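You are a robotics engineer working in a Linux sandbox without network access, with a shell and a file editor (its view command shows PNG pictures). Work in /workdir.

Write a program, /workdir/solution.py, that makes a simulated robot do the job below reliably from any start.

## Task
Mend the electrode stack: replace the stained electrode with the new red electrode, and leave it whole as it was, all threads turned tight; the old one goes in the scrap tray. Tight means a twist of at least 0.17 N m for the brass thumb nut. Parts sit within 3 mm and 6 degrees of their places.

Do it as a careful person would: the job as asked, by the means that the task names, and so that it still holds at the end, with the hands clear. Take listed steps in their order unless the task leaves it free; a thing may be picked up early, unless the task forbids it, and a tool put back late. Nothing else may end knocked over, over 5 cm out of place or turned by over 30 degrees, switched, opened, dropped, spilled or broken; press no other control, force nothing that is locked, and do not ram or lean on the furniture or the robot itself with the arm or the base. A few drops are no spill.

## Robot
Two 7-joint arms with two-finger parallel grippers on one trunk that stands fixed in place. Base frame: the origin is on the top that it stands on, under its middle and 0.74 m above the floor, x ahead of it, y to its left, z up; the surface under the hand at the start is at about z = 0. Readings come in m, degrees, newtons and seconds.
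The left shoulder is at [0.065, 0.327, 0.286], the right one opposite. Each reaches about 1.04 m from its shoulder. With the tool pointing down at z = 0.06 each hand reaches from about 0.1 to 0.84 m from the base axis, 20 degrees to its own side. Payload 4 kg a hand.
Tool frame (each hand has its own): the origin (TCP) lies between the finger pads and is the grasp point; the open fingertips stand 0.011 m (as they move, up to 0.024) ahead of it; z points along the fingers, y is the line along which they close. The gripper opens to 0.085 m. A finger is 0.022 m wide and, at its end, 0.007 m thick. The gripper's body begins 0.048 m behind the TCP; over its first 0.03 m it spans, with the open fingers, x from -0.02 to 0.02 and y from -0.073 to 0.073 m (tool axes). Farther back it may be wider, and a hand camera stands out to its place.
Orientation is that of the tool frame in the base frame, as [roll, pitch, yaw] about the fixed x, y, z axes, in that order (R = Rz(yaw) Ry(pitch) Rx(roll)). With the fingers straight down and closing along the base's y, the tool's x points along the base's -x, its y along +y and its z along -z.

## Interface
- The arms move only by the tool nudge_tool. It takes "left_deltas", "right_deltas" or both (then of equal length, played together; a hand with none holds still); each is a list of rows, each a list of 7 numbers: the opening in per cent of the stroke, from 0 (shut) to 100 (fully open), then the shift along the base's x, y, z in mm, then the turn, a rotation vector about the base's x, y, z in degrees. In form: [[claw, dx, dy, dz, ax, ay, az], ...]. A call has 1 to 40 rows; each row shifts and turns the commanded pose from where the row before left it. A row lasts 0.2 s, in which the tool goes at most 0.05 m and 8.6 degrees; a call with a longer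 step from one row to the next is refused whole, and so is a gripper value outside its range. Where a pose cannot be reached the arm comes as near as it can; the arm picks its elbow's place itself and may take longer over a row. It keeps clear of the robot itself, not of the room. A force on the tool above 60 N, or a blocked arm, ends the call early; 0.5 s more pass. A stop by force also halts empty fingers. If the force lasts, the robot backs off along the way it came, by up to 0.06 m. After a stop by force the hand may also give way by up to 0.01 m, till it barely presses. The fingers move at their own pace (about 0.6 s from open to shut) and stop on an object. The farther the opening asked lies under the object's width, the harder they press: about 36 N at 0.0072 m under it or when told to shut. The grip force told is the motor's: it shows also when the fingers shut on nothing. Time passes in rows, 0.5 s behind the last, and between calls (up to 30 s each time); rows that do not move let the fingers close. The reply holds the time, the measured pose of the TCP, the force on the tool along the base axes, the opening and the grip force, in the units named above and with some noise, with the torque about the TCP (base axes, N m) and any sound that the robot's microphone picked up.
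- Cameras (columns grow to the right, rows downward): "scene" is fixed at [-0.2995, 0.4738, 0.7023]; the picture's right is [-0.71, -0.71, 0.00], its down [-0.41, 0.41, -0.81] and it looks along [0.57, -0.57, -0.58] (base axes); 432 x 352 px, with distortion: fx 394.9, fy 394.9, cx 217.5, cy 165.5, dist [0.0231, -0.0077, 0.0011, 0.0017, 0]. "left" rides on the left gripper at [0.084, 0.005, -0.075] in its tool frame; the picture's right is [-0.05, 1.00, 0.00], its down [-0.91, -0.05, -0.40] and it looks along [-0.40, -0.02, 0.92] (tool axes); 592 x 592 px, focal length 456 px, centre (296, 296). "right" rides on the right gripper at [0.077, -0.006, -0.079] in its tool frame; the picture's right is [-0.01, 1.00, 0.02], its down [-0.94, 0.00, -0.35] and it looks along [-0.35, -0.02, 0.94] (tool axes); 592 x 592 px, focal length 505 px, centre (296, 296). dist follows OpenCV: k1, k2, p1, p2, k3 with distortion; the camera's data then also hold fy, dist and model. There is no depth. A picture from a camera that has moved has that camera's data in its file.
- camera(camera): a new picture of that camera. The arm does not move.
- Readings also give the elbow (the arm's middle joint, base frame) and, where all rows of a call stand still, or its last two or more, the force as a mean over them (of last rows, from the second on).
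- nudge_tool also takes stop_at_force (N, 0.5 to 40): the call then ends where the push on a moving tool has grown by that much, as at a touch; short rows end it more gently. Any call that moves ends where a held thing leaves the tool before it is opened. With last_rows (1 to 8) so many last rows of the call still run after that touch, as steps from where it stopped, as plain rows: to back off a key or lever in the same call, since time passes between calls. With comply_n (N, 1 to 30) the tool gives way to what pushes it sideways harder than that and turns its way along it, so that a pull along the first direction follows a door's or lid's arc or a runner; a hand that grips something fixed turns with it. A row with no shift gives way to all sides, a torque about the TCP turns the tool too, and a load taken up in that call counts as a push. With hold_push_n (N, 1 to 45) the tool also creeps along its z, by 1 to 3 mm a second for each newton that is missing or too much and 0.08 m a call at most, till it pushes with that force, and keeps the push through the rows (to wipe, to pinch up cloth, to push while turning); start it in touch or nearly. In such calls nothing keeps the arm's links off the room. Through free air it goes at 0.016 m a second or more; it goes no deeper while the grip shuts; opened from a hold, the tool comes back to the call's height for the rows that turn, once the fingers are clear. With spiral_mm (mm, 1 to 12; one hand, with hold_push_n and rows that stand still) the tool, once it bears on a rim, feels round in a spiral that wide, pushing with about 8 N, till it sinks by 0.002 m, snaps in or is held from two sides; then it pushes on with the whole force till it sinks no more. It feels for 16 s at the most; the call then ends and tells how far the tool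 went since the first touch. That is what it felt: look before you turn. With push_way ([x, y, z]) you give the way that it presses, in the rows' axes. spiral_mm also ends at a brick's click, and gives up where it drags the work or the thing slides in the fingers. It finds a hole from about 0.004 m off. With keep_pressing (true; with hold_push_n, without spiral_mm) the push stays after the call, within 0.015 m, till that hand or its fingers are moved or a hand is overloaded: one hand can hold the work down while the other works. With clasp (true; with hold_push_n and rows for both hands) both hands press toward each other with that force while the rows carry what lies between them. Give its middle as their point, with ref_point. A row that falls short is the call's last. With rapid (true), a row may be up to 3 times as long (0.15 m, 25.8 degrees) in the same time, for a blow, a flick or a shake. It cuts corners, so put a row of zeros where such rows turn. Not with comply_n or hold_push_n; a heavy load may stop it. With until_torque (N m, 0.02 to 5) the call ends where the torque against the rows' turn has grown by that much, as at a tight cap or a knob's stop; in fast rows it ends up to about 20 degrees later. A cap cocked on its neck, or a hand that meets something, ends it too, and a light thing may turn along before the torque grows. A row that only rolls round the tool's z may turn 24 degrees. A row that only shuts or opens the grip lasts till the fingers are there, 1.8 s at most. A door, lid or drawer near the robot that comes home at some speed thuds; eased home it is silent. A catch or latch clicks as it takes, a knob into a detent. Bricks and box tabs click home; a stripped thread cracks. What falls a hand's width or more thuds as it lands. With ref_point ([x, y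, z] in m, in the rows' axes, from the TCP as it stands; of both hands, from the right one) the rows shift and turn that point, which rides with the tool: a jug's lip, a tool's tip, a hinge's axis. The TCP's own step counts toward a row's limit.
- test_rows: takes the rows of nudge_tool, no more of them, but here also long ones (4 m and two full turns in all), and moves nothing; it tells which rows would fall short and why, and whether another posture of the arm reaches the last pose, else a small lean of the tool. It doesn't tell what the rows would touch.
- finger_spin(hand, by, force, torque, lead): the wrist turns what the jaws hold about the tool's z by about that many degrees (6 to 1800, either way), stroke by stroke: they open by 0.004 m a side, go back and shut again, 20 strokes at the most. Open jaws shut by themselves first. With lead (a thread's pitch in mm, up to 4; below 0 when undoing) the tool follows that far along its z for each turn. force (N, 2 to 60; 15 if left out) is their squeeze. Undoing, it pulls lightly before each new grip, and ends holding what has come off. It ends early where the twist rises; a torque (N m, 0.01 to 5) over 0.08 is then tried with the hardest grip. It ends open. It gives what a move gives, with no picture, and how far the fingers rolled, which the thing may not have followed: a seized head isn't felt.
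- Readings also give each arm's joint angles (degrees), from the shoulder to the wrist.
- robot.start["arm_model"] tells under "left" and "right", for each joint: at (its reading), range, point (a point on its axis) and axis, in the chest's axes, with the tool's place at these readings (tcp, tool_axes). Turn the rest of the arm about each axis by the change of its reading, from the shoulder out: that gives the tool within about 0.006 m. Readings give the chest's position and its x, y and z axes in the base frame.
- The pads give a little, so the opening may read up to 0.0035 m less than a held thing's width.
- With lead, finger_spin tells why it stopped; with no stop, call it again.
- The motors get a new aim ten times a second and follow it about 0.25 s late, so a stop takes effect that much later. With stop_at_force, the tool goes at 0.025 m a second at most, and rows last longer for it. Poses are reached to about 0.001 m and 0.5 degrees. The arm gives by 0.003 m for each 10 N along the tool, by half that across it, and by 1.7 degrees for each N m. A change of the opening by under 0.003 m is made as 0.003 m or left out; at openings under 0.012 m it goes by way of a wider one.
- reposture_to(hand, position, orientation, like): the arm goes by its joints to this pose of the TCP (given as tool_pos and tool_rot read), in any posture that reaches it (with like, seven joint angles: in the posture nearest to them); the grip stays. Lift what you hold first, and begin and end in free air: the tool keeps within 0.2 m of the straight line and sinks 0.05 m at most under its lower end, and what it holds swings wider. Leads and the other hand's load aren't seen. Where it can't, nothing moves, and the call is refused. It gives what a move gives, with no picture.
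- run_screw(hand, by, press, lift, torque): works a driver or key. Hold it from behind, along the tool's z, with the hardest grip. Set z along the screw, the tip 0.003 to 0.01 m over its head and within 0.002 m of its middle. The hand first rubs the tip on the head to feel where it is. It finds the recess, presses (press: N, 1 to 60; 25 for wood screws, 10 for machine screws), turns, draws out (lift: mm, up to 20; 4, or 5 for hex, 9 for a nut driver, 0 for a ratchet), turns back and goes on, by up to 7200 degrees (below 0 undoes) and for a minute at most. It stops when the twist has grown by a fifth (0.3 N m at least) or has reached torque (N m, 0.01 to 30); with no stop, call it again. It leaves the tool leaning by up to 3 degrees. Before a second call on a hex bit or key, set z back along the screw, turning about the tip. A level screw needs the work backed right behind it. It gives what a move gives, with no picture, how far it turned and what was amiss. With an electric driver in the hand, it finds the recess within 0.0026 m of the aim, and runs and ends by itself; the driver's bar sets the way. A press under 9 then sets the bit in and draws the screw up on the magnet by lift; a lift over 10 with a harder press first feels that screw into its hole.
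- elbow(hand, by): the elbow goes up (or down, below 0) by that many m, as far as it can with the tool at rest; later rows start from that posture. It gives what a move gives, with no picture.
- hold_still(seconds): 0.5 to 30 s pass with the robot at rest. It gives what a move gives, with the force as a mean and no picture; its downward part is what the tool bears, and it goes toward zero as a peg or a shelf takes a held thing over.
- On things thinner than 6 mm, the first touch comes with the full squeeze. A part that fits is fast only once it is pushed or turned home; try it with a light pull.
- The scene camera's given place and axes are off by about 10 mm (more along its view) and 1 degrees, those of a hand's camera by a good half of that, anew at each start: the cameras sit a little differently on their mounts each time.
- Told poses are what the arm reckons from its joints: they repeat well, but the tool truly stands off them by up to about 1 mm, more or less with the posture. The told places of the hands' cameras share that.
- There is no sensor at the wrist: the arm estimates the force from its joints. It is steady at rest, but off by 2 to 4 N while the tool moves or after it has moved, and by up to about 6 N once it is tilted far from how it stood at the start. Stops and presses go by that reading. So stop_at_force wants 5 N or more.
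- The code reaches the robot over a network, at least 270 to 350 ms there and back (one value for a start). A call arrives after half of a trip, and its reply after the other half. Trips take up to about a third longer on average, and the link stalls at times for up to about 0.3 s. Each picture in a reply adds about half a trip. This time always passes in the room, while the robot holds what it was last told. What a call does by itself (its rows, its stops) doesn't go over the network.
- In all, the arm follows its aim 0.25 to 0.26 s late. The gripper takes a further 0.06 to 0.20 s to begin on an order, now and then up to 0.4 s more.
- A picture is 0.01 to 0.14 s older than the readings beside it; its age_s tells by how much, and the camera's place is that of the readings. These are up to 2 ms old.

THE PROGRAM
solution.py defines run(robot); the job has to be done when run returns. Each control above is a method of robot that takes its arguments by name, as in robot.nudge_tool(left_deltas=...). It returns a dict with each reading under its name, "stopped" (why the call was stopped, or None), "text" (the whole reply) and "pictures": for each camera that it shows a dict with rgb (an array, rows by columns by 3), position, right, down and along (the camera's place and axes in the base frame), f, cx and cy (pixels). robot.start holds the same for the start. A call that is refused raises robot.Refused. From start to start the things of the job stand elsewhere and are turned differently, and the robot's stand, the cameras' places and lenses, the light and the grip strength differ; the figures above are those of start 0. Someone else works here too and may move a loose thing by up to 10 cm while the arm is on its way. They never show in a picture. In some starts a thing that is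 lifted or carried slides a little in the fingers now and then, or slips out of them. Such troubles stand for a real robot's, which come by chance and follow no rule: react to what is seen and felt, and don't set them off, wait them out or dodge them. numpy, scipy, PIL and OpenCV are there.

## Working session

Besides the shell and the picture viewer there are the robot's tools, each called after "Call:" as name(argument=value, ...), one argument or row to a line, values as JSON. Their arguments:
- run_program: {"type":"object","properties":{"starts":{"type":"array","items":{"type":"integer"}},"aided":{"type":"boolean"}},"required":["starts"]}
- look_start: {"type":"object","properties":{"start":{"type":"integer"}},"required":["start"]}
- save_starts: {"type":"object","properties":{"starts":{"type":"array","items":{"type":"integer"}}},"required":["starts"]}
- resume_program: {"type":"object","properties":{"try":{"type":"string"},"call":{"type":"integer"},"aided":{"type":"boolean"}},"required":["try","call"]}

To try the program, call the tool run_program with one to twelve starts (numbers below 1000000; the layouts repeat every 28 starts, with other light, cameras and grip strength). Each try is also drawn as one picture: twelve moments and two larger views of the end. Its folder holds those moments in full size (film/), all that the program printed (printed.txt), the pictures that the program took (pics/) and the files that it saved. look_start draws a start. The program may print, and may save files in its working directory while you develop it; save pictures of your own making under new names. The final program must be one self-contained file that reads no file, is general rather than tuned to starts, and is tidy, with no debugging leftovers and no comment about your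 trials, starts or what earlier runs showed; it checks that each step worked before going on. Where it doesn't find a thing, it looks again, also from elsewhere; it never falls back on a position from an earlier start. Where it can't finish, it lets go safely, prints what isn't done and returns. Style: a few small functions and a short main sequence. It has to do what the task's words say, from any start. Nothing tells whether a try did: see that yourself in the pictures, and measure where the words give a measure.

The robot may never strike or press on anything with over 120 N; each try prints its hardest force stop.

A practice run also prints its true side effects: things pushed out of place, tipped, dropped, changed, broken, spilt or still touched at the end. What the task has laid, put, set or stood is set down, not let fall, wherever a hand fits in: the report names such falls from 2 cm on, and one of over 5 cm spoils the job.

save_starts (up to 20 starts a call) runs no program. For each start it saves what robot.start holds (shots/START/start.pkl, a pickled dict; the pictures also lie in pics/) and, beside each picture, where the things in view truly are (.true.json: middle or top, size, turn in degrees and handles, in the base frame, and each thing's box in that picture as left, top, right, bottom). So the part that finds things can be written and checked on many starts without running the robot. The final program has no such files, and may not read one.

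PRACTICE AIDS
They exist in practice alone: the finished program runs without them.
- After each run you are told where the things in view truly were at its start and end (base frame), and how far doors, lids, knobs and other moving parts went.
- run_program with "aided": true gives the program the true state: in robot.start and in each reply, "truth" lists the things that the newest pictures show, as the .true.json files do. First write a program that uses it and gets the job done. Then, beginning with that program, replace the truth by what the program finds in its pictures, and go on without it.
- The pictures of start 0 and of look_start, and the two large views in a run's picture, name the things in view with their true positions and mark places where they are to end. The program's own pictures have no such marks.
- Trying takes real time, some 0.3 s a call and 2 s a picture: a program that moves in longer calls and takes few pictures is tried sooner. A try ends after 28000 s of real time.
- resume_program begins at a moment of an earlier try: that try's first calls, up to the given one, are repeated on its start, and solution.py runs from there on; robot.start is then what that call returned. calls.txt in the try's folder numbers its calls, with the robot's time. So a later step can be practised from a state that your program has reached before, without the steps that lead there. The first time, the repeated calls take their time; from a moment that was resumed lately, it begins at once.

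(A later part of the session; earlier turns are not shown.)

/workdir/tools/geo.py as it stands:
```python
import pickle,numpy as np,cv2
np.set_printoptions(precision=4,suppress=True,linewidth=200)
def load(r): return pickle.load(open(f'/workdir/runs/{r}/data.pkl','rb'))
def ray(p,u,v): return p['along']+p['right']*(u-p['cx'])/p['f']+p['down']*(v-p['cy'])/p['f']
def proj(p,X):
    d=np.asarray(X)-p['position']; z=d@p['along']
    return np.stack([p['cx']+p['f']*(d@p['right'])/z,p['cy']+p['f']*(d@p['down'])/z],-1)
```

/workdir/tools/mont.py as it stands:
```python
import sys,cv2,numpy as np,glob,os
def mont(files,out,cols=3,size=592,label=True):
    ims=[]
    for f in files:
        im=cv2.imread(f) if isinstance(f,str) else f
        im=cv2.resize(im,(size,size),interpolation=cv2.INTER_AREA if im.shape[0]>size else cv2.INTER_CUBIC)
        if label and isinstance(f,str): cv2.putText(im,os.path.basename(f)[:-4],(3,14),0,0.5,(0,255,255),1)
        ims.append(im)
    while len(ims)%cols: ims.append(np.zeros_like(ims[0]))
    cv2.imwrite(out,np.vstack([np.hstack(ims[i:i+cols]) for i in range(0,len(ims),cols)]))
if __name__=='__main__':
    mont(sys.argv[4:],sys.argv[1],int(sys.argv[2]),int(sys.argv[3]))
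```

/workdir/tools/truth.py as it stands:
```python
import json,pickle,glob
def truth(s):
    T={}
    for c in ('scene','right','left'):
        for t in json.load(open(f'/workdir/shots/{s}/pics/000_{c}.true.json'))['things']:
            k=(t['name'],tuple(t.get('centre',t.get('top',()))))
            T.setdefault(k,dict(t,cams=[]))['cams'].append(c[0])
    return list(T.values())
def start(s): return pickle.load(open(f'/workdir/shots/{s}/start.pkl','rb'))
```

```bash
cd /workdir && cat > /tmp/v.py <<'E'
import sys; sys.path.insert(0,'tools')
from geo import *; from mont import mont
D=load(sys.argv[1]); idx=[int(x) for x in sys.argv[3:]]
mont([D[i]['pic']['rgb'][...,::-1].copy() for i in idx],'out/v.png',3,int(sys.argv[2]))
print([ (i,d['tag']) for i,d in enumerate(D)][:26]); print({k:v for k,v in D[0]['pic'].items() if k!='rgb'})
E
python /tmp/v.py 016_start3 592 0 1 2 3 4 5; python -c "
import sys; sys.path.insert(0,'tools')
from geo import *
for t in load('016_start3')[1]['truth']: print(t)"
```

```text
[(0, 's'), (1, 's'), (2, 's'), (3, 's'), (4, 's'), (5, 's'), (6, 'c'), (7, 'c'), (8, 'c'), (9, 'c'), (10, 'c'), (11, 'c'), (12, 'c'), (13, 'c'), (14, 'r1'), (15, 'r2'), (16, 'r3'), (17, 'g'), (18, 'up'), (19, 'over'), (20, 'back'), (21, 'after'), (22, 'r1'), (23, 'r2'), (24, 'r3'), (25, 'g')]
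{'position': array([ 0.3778, -0.1736,  0.4784]), 'right': array([ 0.856 , -0.5119,  0.0727]), 'down': array([-0.4917, -0.7627,  0.4201]), 'along': array([-0.1596, -0.3954, -0.9046]), 'f': 432.3, 'cx': 296.0, 'cy': 296.0, 'age_s': 0.031}
{'name': 'white electrode', 'centre': [0.32, 0.002, 0.018], 'size': [0.092, 0.029, 0.017], 'yaw': -77.0, 'tilt': 0, 'foot_top_z': [0.01, 0.027]}
{'name': 'green electrode', 'centre': [0.32, 0.002, 0.035], 'size': [0.092, 0.029, 0.015], 'yaw': -77.0, 'tilt': 0, 'foot_top_z': [0.027, 0.042]}
{'name': 'red electrode', 'centre': [0.185, 0.056, 0.004], 'size': [0.092, 0.029, 0.015], 'yaw': 133.0, 'tilt': 0, 'foot_top_z': [-0.004, 0.012]}
{'name': 'yellow electrode', 'centre': [0.32, 0.002, 0.065], 'size': [0.092, 0.029, 0.015], 'yaw': -77.0, 'tilt': 0, 'foot_top_z': [0.058, 0.073]}
{'name': 'purple electrode', 'centre': [0.32, 0.002, 0.081], 'size': [0.092, 0.029, 0.015], 'yaw': -77.0, 'tilt': 0, 'foot_top_z': [0.073, 0.088]}
{'name': 'blue electrode', 'centre': [0.32, 0.002, 0.096], 'size': [0.092, 0.029, 0.015], 'yaw': -77.0, 'tilt': 0, 'foot_top_z': [0.088, 0.104]}
{'name': 'clamp bar', 'centre': [0.32, 0.002, 0.11], 'size': [0.092, 0.029, 0.012], 'yaw': -77.0, 'tilt': 0, 'foot_top_z': [0.104, 0.115]}
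{'name': 'brass thumb nut', 'centre': [0.312, 0.038, 0.122], 'size': [0.022, 0.022, 0.014], 'yaw': -77.0, 'tilt': 0, 'foot_top_z': [0.115, 0.13]}
{'name': 'brass thumb nut', 'centre': [0.329, -0.033, 0.124], 'size': [0.022, 0.022, 0.014], 'yaw': 32.0, 'tilt': 0, 'foot_top_z': [0.116, 0.131]}
{'name': 'stained electrode', 'centre': [0.32, 0.002, 0.05], 'size': [0.092, 0.029, 0.015], 'yaw': -77.0, 'tilt': 0, 'foot_top_z': [0.042, 0.058]}
{'name': 'scrap tray inside', 'top': [0.31, -0.223, 0.0], 'size': [0.11, 0.09], 'yaw': -115.0}
{'name': 'scrap tray', 'centre': [0.31, -0.223, 0.008], 'size': [0.125, 0.106, 0.024], 'yaw': -115.0, 'tilt': 0, 'foot_top_z': [-0.004, 0.02]}
{'name': 'leaflet', 'centre': [0.575, -0.003, 0.129], 'size': [0.42, 0.193, 0.265], 'yaw': -80.0, 'tilt': 0, 'foot_top_z': [-0.004, 0.261]}
```

View /workdir/out/v.png

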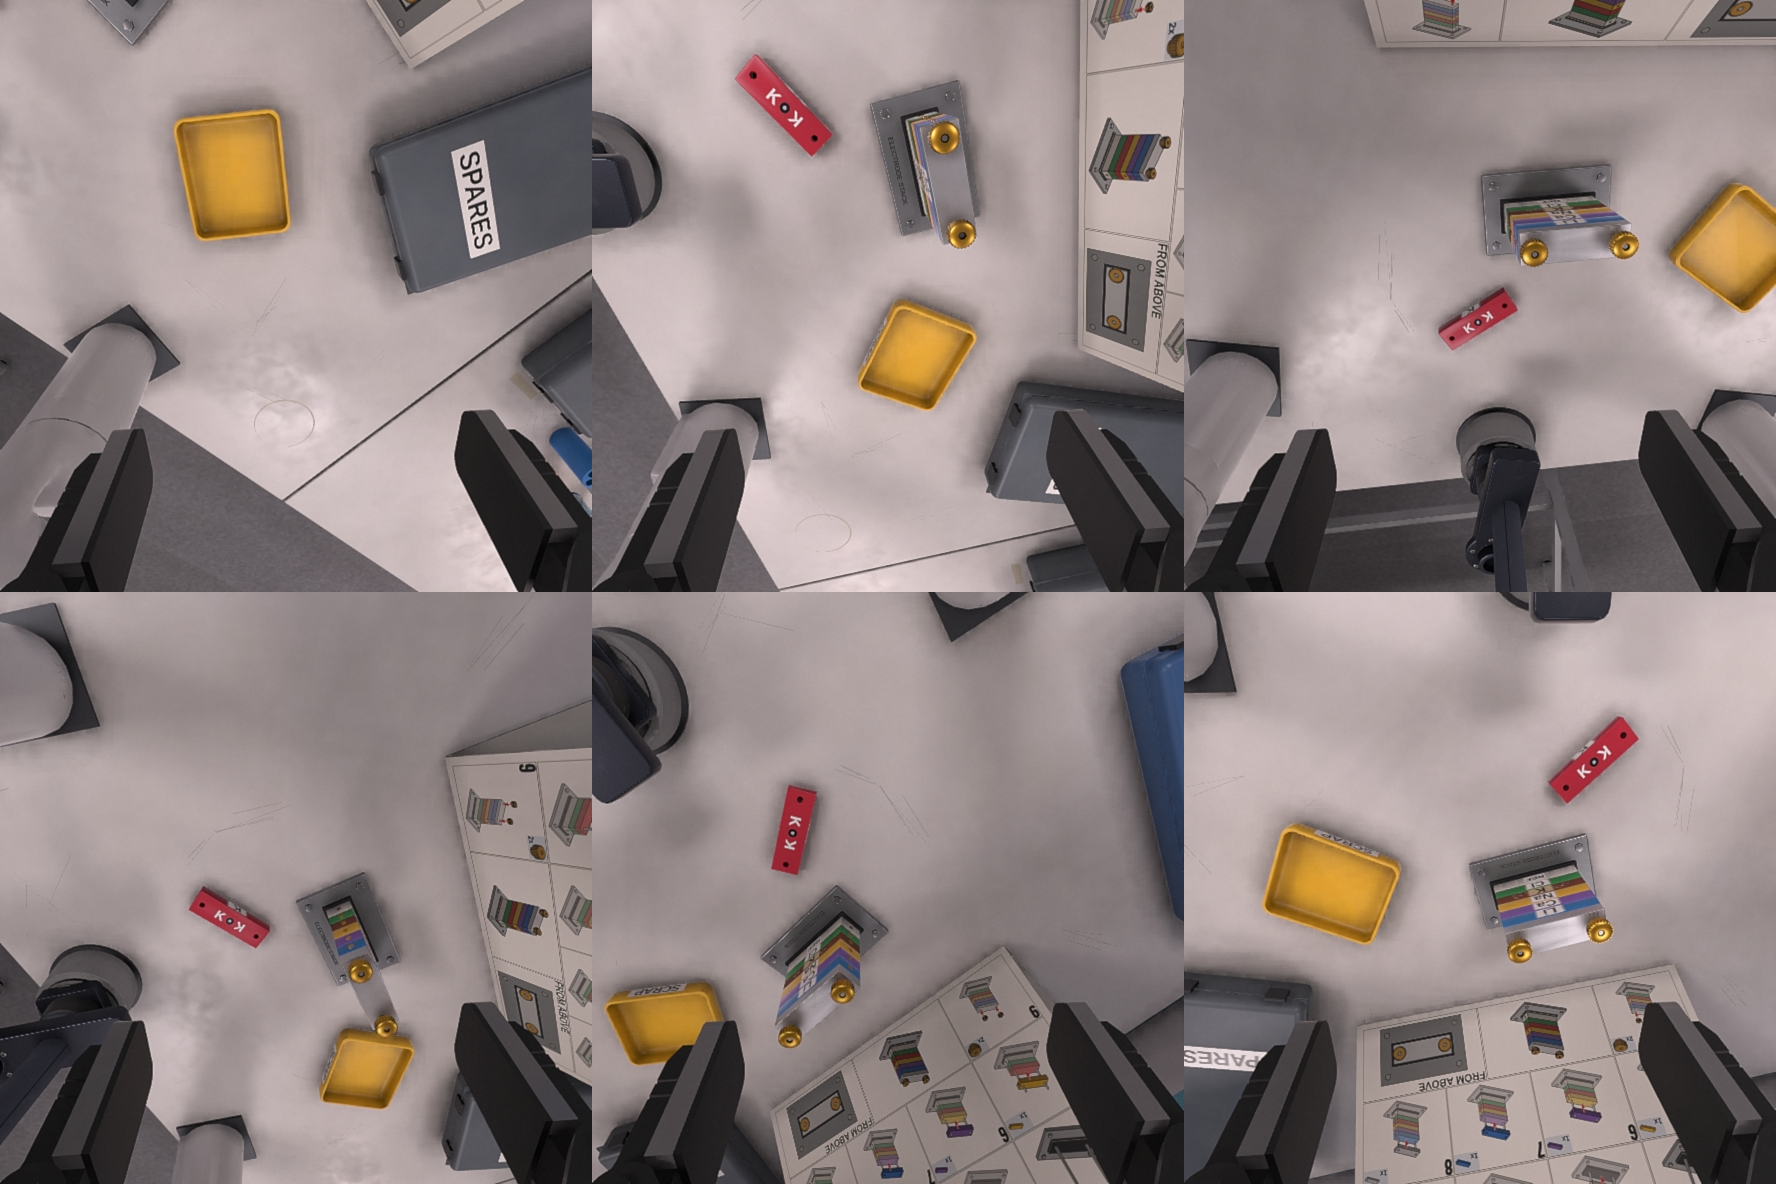

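View /workdir/start0/pics/000_scene.png

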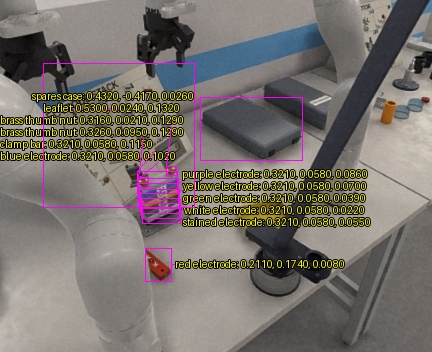

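```bash
cd /workdir && python /tmp/v.py 016_start3 480 6 7 8 9 10 11 12 13 14 15 16 17 >/dev/null; python - <<'E'
import cv2,numpy as np
im=cv2.imread('/workdir/out/v.png'); t=[im[r*480:(r+1)*480,c*480:(c+1)*480] for r in range(4) for c in range(3)]
cv2.imwrite('/workdir/out/v.png',np.vstack([np.hstack(t[i:i+4]) for i in (0,4,8)]))
E
ls runs/008_start0/pics | grep png | tr '\n' ' '; ls runs/010_start0/pics | grep png| tr '\n' ' '
```

```text
051_right.png 055_right.png 058_right.png 080_right.png 083_right.png 085_right.png 087_right.png 092_right.png 095_right.png 097_right.png 100_right.png 103_right.png 105_right.png 107_right.png 112_right.png 115_right.png 117_right.png 120_right.png 123_right.png 125_right.png 127_right.png 131_right.png 134_right.png 136_right.png 140_right.png 143_right.png 145_right.png 147_right.png 151_right.png 154_right.png 156_right.png 159_right.png 162_right.png 164_right.png 167_right.png 171_right.png 174_right.png 176_right.png 178_right.png 180_right.png 182_right.png 211_right.png 215_right.png 219_right.png 232_right.png 236_right.png 240_right.png 265_right.png 268_right.png 272_right.png 299_right.png 301_right.png 305_right.png 335_right.png 337_right.png 341_right.png 354_right.png 368_right.png 371_right.png 373_right.png 376_right.png 379_right.png 382_right.png 384_right.png 399_right.png 413_right.png 415_right.png 418_right.png 420_right.png 423_right.png 425_right.png 427_right.png 
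```

View /workdir/out/v.png

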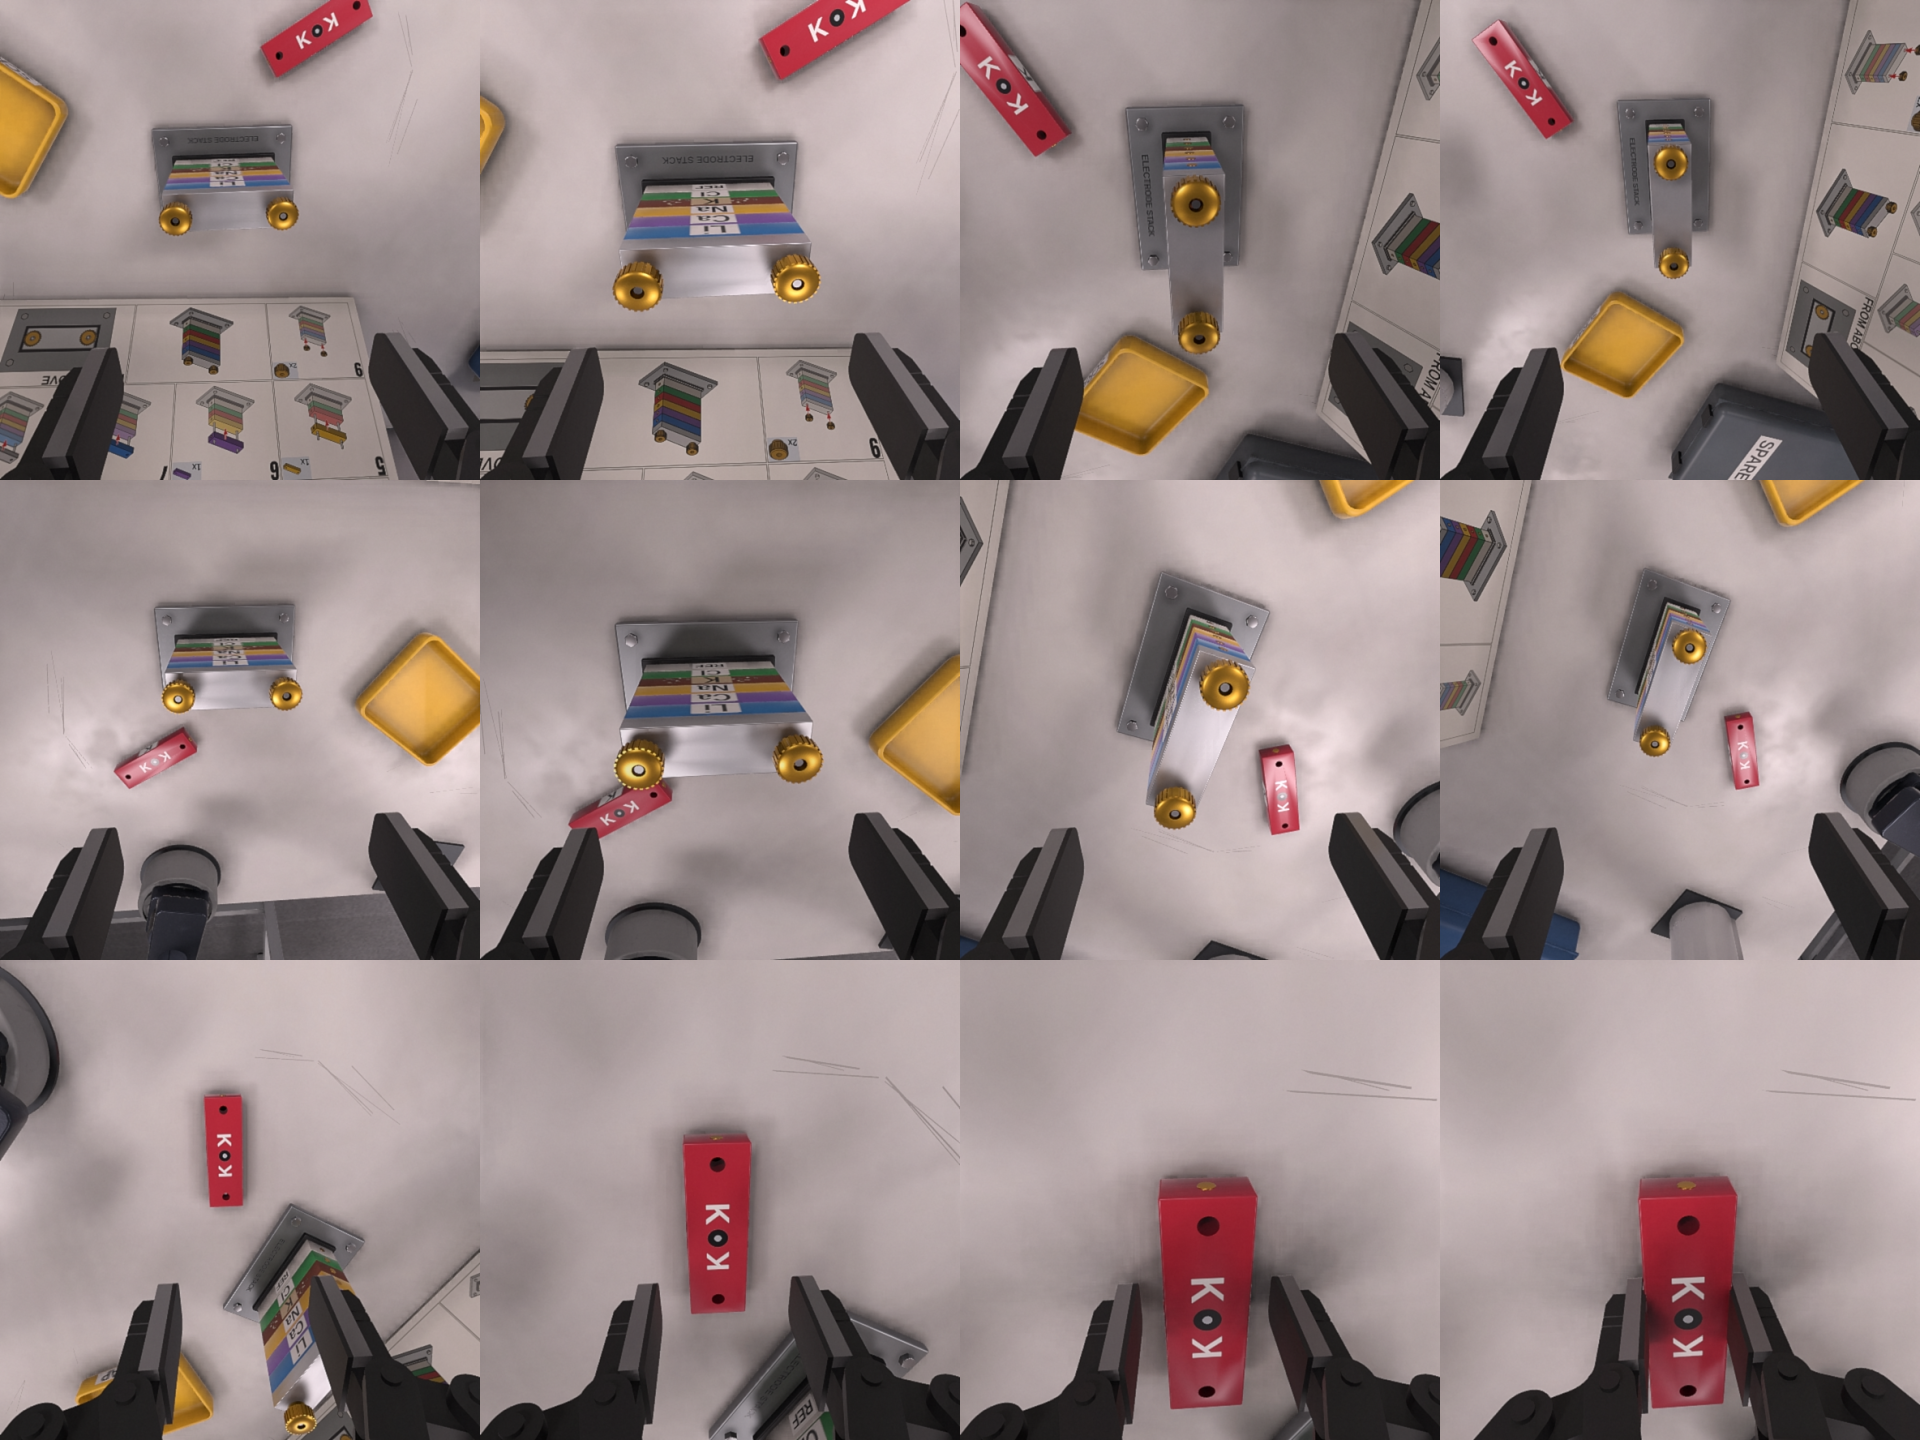

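```bash
cd /workdir && P=runs/008_start0/pics; python tools/mont.py out/v.png 5 390 $P/051_right.png $P/055_right.png $P/058_right.png $P/080_right.png $P/083_right.png $P/085_right.png $P/087_right.png $P/092_right.png $P/095_right.png $P/097_right.png $P/100_right.png $P/103_right.png $P/105_right.png $P/115_right.png $P/123_right.png $P/134_right.png $P/143_right.png $P/154_right.png $P/159_right.png $P/162_right.png; P=runs/010_start0/pics; python tools/mont.py out/v2.png 5 390 $P/211_right.png $P/215_right.png $P/232_right.png $P/265_right.png $P/299_right.png $P/301_right.png $P/335_right.png $P/337_right.png $P/341_right.png $P/354_right.png $P/368_right.png $P/371_right.png $P/373_right.png $P/376_right.png $P/379_right.png $P/382_right.png $P/384_right.png $P/399_right.png $P/413_right.png $P/427_right.png
```

```text
(no output)
```

View /workdir/out/v.png

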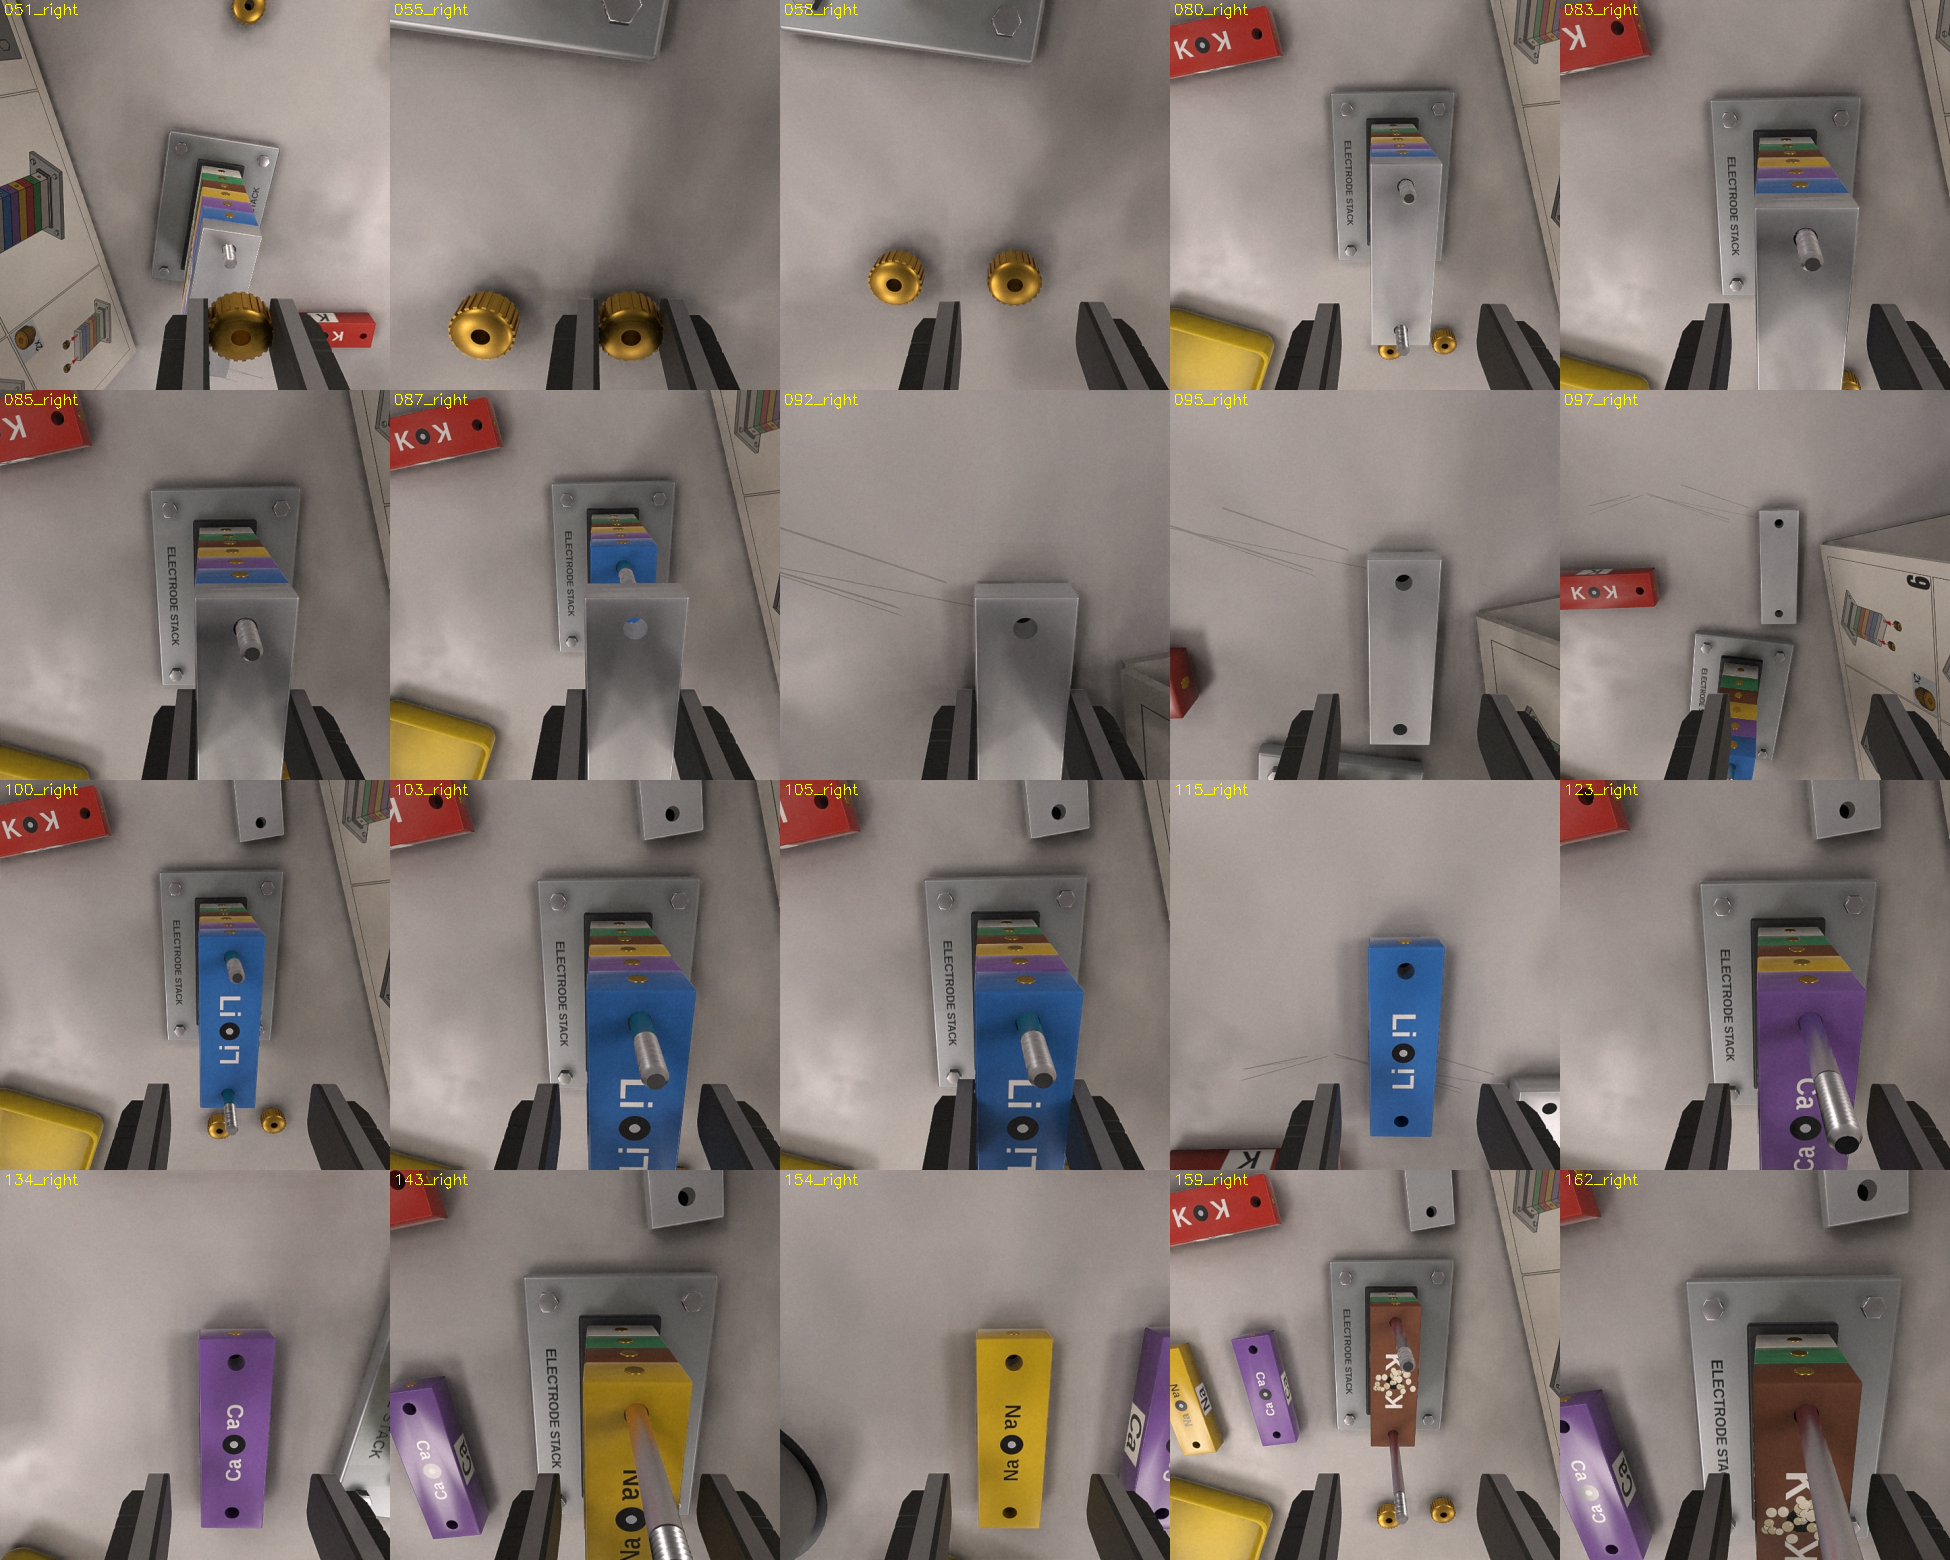

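View /workdir/out/v2.png

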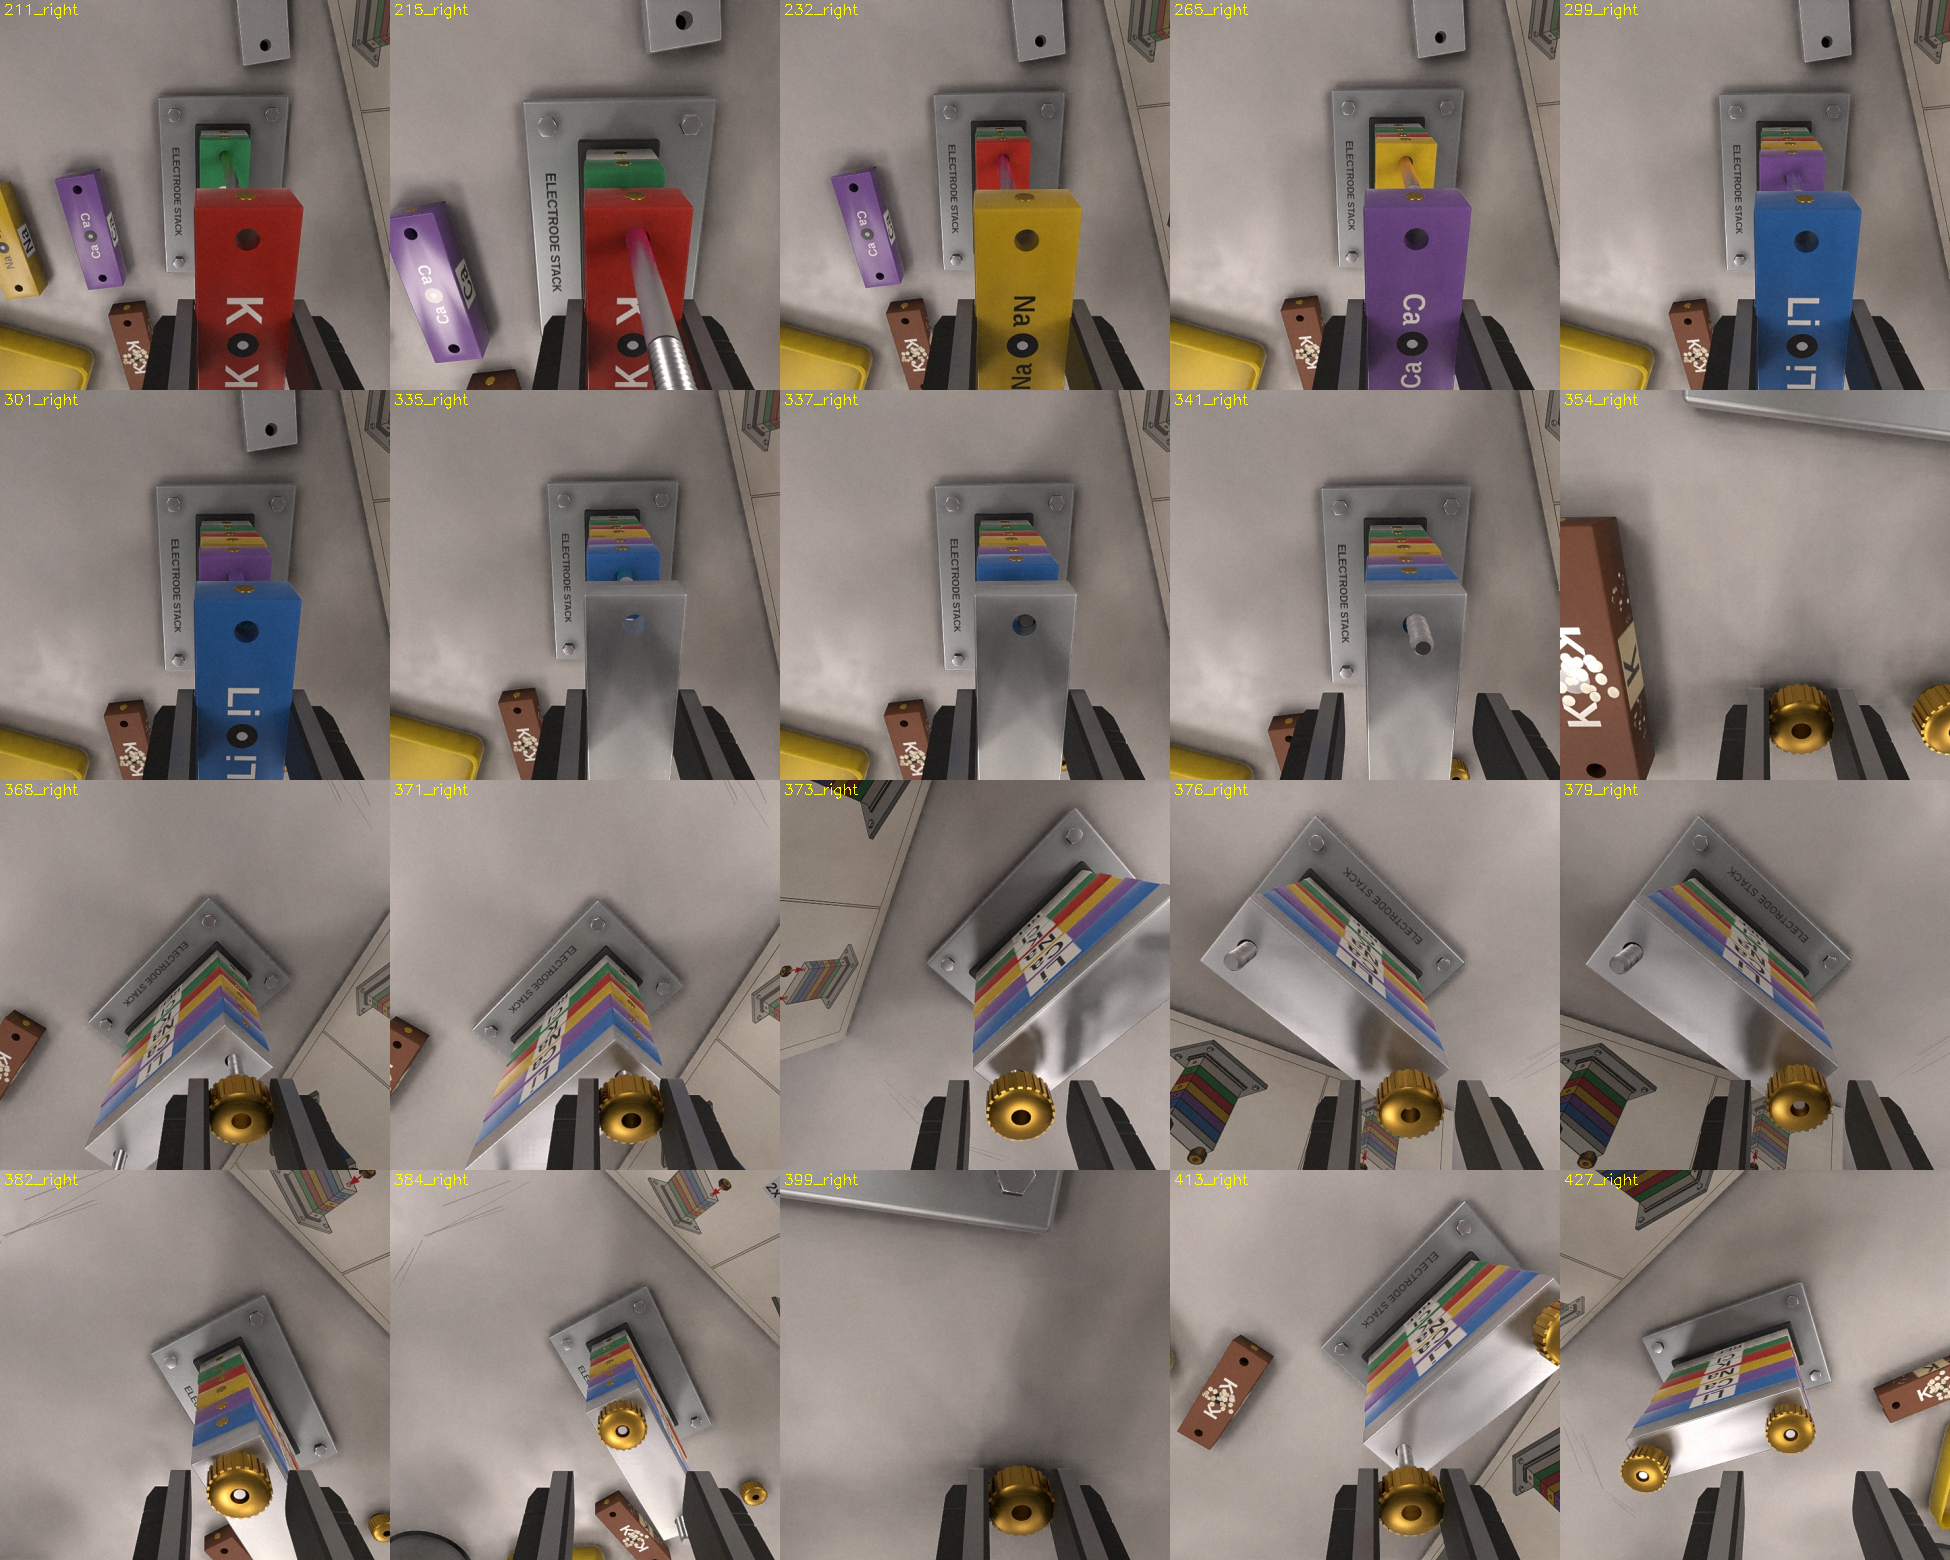

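```bash
cd /workdir && cat tools/red.py; python tools/red.py runs/016_start9 runs/016_start17 runs/016_start22 2>&1 | cut -c1-170 | head -70; python - <<'E'
import sys; sys.path.insert(0,'/workdir/tools')
from truth import *
print([[t['tilt'] for t in truth(s) if t['name']=='red electrode'] for s in range(28)])
E
```

```text
import sys,re
for r in sys.argv[1:]:
    out=[];last=None
    for l in open(r+'/log.txt'):
        if l.startswith('EXC'): out.append(l.strip())
        elif l.startswith('RED'):
            m=re.match(r'RED (\w+) (\S+) (\[.*?\]) (\S+) (\S+) (\[.*?\]) (\S+) (.*)',l); tag,t,c,y,tilt,rel,w,tray=m.groups()
            rel=[float(x) for x in rel[1:-1].split()]
            if tag in('g','up','over','back'):
                if tag=='g': r0=rel; out.append('g')
                elif max(abs(a-b) for a,b in zip(rel,r0))>1.5 or int(tilt)>1: out.append(f'{tag}@{t} {rel} tilt{tilt} w{w} {c}')
            else:
                cc=eval(c)
                if last and max(abs(a-b) for a,b in zip(cc,last))>0.003: out.append(f'MOVED {tag}@{t} {last}->{c} {y} tilt{tilt}')
                last=cc
        elif not l.rstrip().endswith('[]') and 'changed by as much' not in l: out.append(l[:12]+l[l.rindex(' ['):].strip())
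    print(r,' | '.join(out))
runs/016_start9 g | to t 77.4 [0['heard: thud', 'stopped in row 3 (right hand): the held thing left the tool; the commanded pose is now the measured one'] | MOVED after@9
runs/016_start17 g | g | g | to t 126.5 [['stopped in row 4 (right hand): the held thing left the tool; the commanded pose is now the measured one'] | up@126.5 [1.0, 0.0,
runs/016_start22 g | over@67.9 [1.0, -0.0, 21.0] tilt0 w0.0281 [0.311, 0.012, 0.166] | back@71.9 [-0.0, -1.0, 22.0] tilt0 w0.0281 [0.207, 0.14, 0.177] | g | g | g | g
[[0], [0], [], [0], [0], [0], [0], [0], [0], [0], [0], [0], [0], [0], [0], [0], [0], [0], [0], [0], [0], [0], [0], [0], [0], [0], [0], [0]]
```

```bash
cd /workdir && mkdir -p dev && cat > /tmp/v2.py <<'E'
import sys,glob; sys.path.insert(0,'tools')
from geo import *
runs=[r.split('/')[1] for r in sorted(glob.glob('runs/01[356]*/data.pkl'))]
rows=[]
for r in runs:
    D=load(r); row=[]
    T=[t for d in D[:14] for t in d['truth'] if t['name']=='brass thumb nut']
    n=T[0]; X=np.array([*n['centre'][:2],n['foot_top_z'][1]])
    for d in D[:14]:
        p=d['pic']; g=(np.arange(110)-55)*0.0004
        P=X+np.stack([*np.meshgrid(g,g),np.zeros((110,110))],-1); uv=proj(p,P).astype(np.float32)
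        row.append(cv2.remap(p['rgb'],uv[...,0],uv[...,1],cv2.INTER_CUBIC)[...,::-1])
    while len(row)<14: row.append(row[0]*0)
    rows.append(np.hstack(row))
cv2.imwrite('out/v.png',np.vstack(rows)); print(runs)
E
python /tmp/v2.py
```

```text
['013_start0', '013_start1', '013_start14', '013_start15', '013_start19', '013_start20', '015_start2', '015_start8', '016_start10', '016_start13', '016_start16', '016_start17', '016_start22', '016_start23', '016_start27', '016_start3', '016_start5', '016_start9']
```

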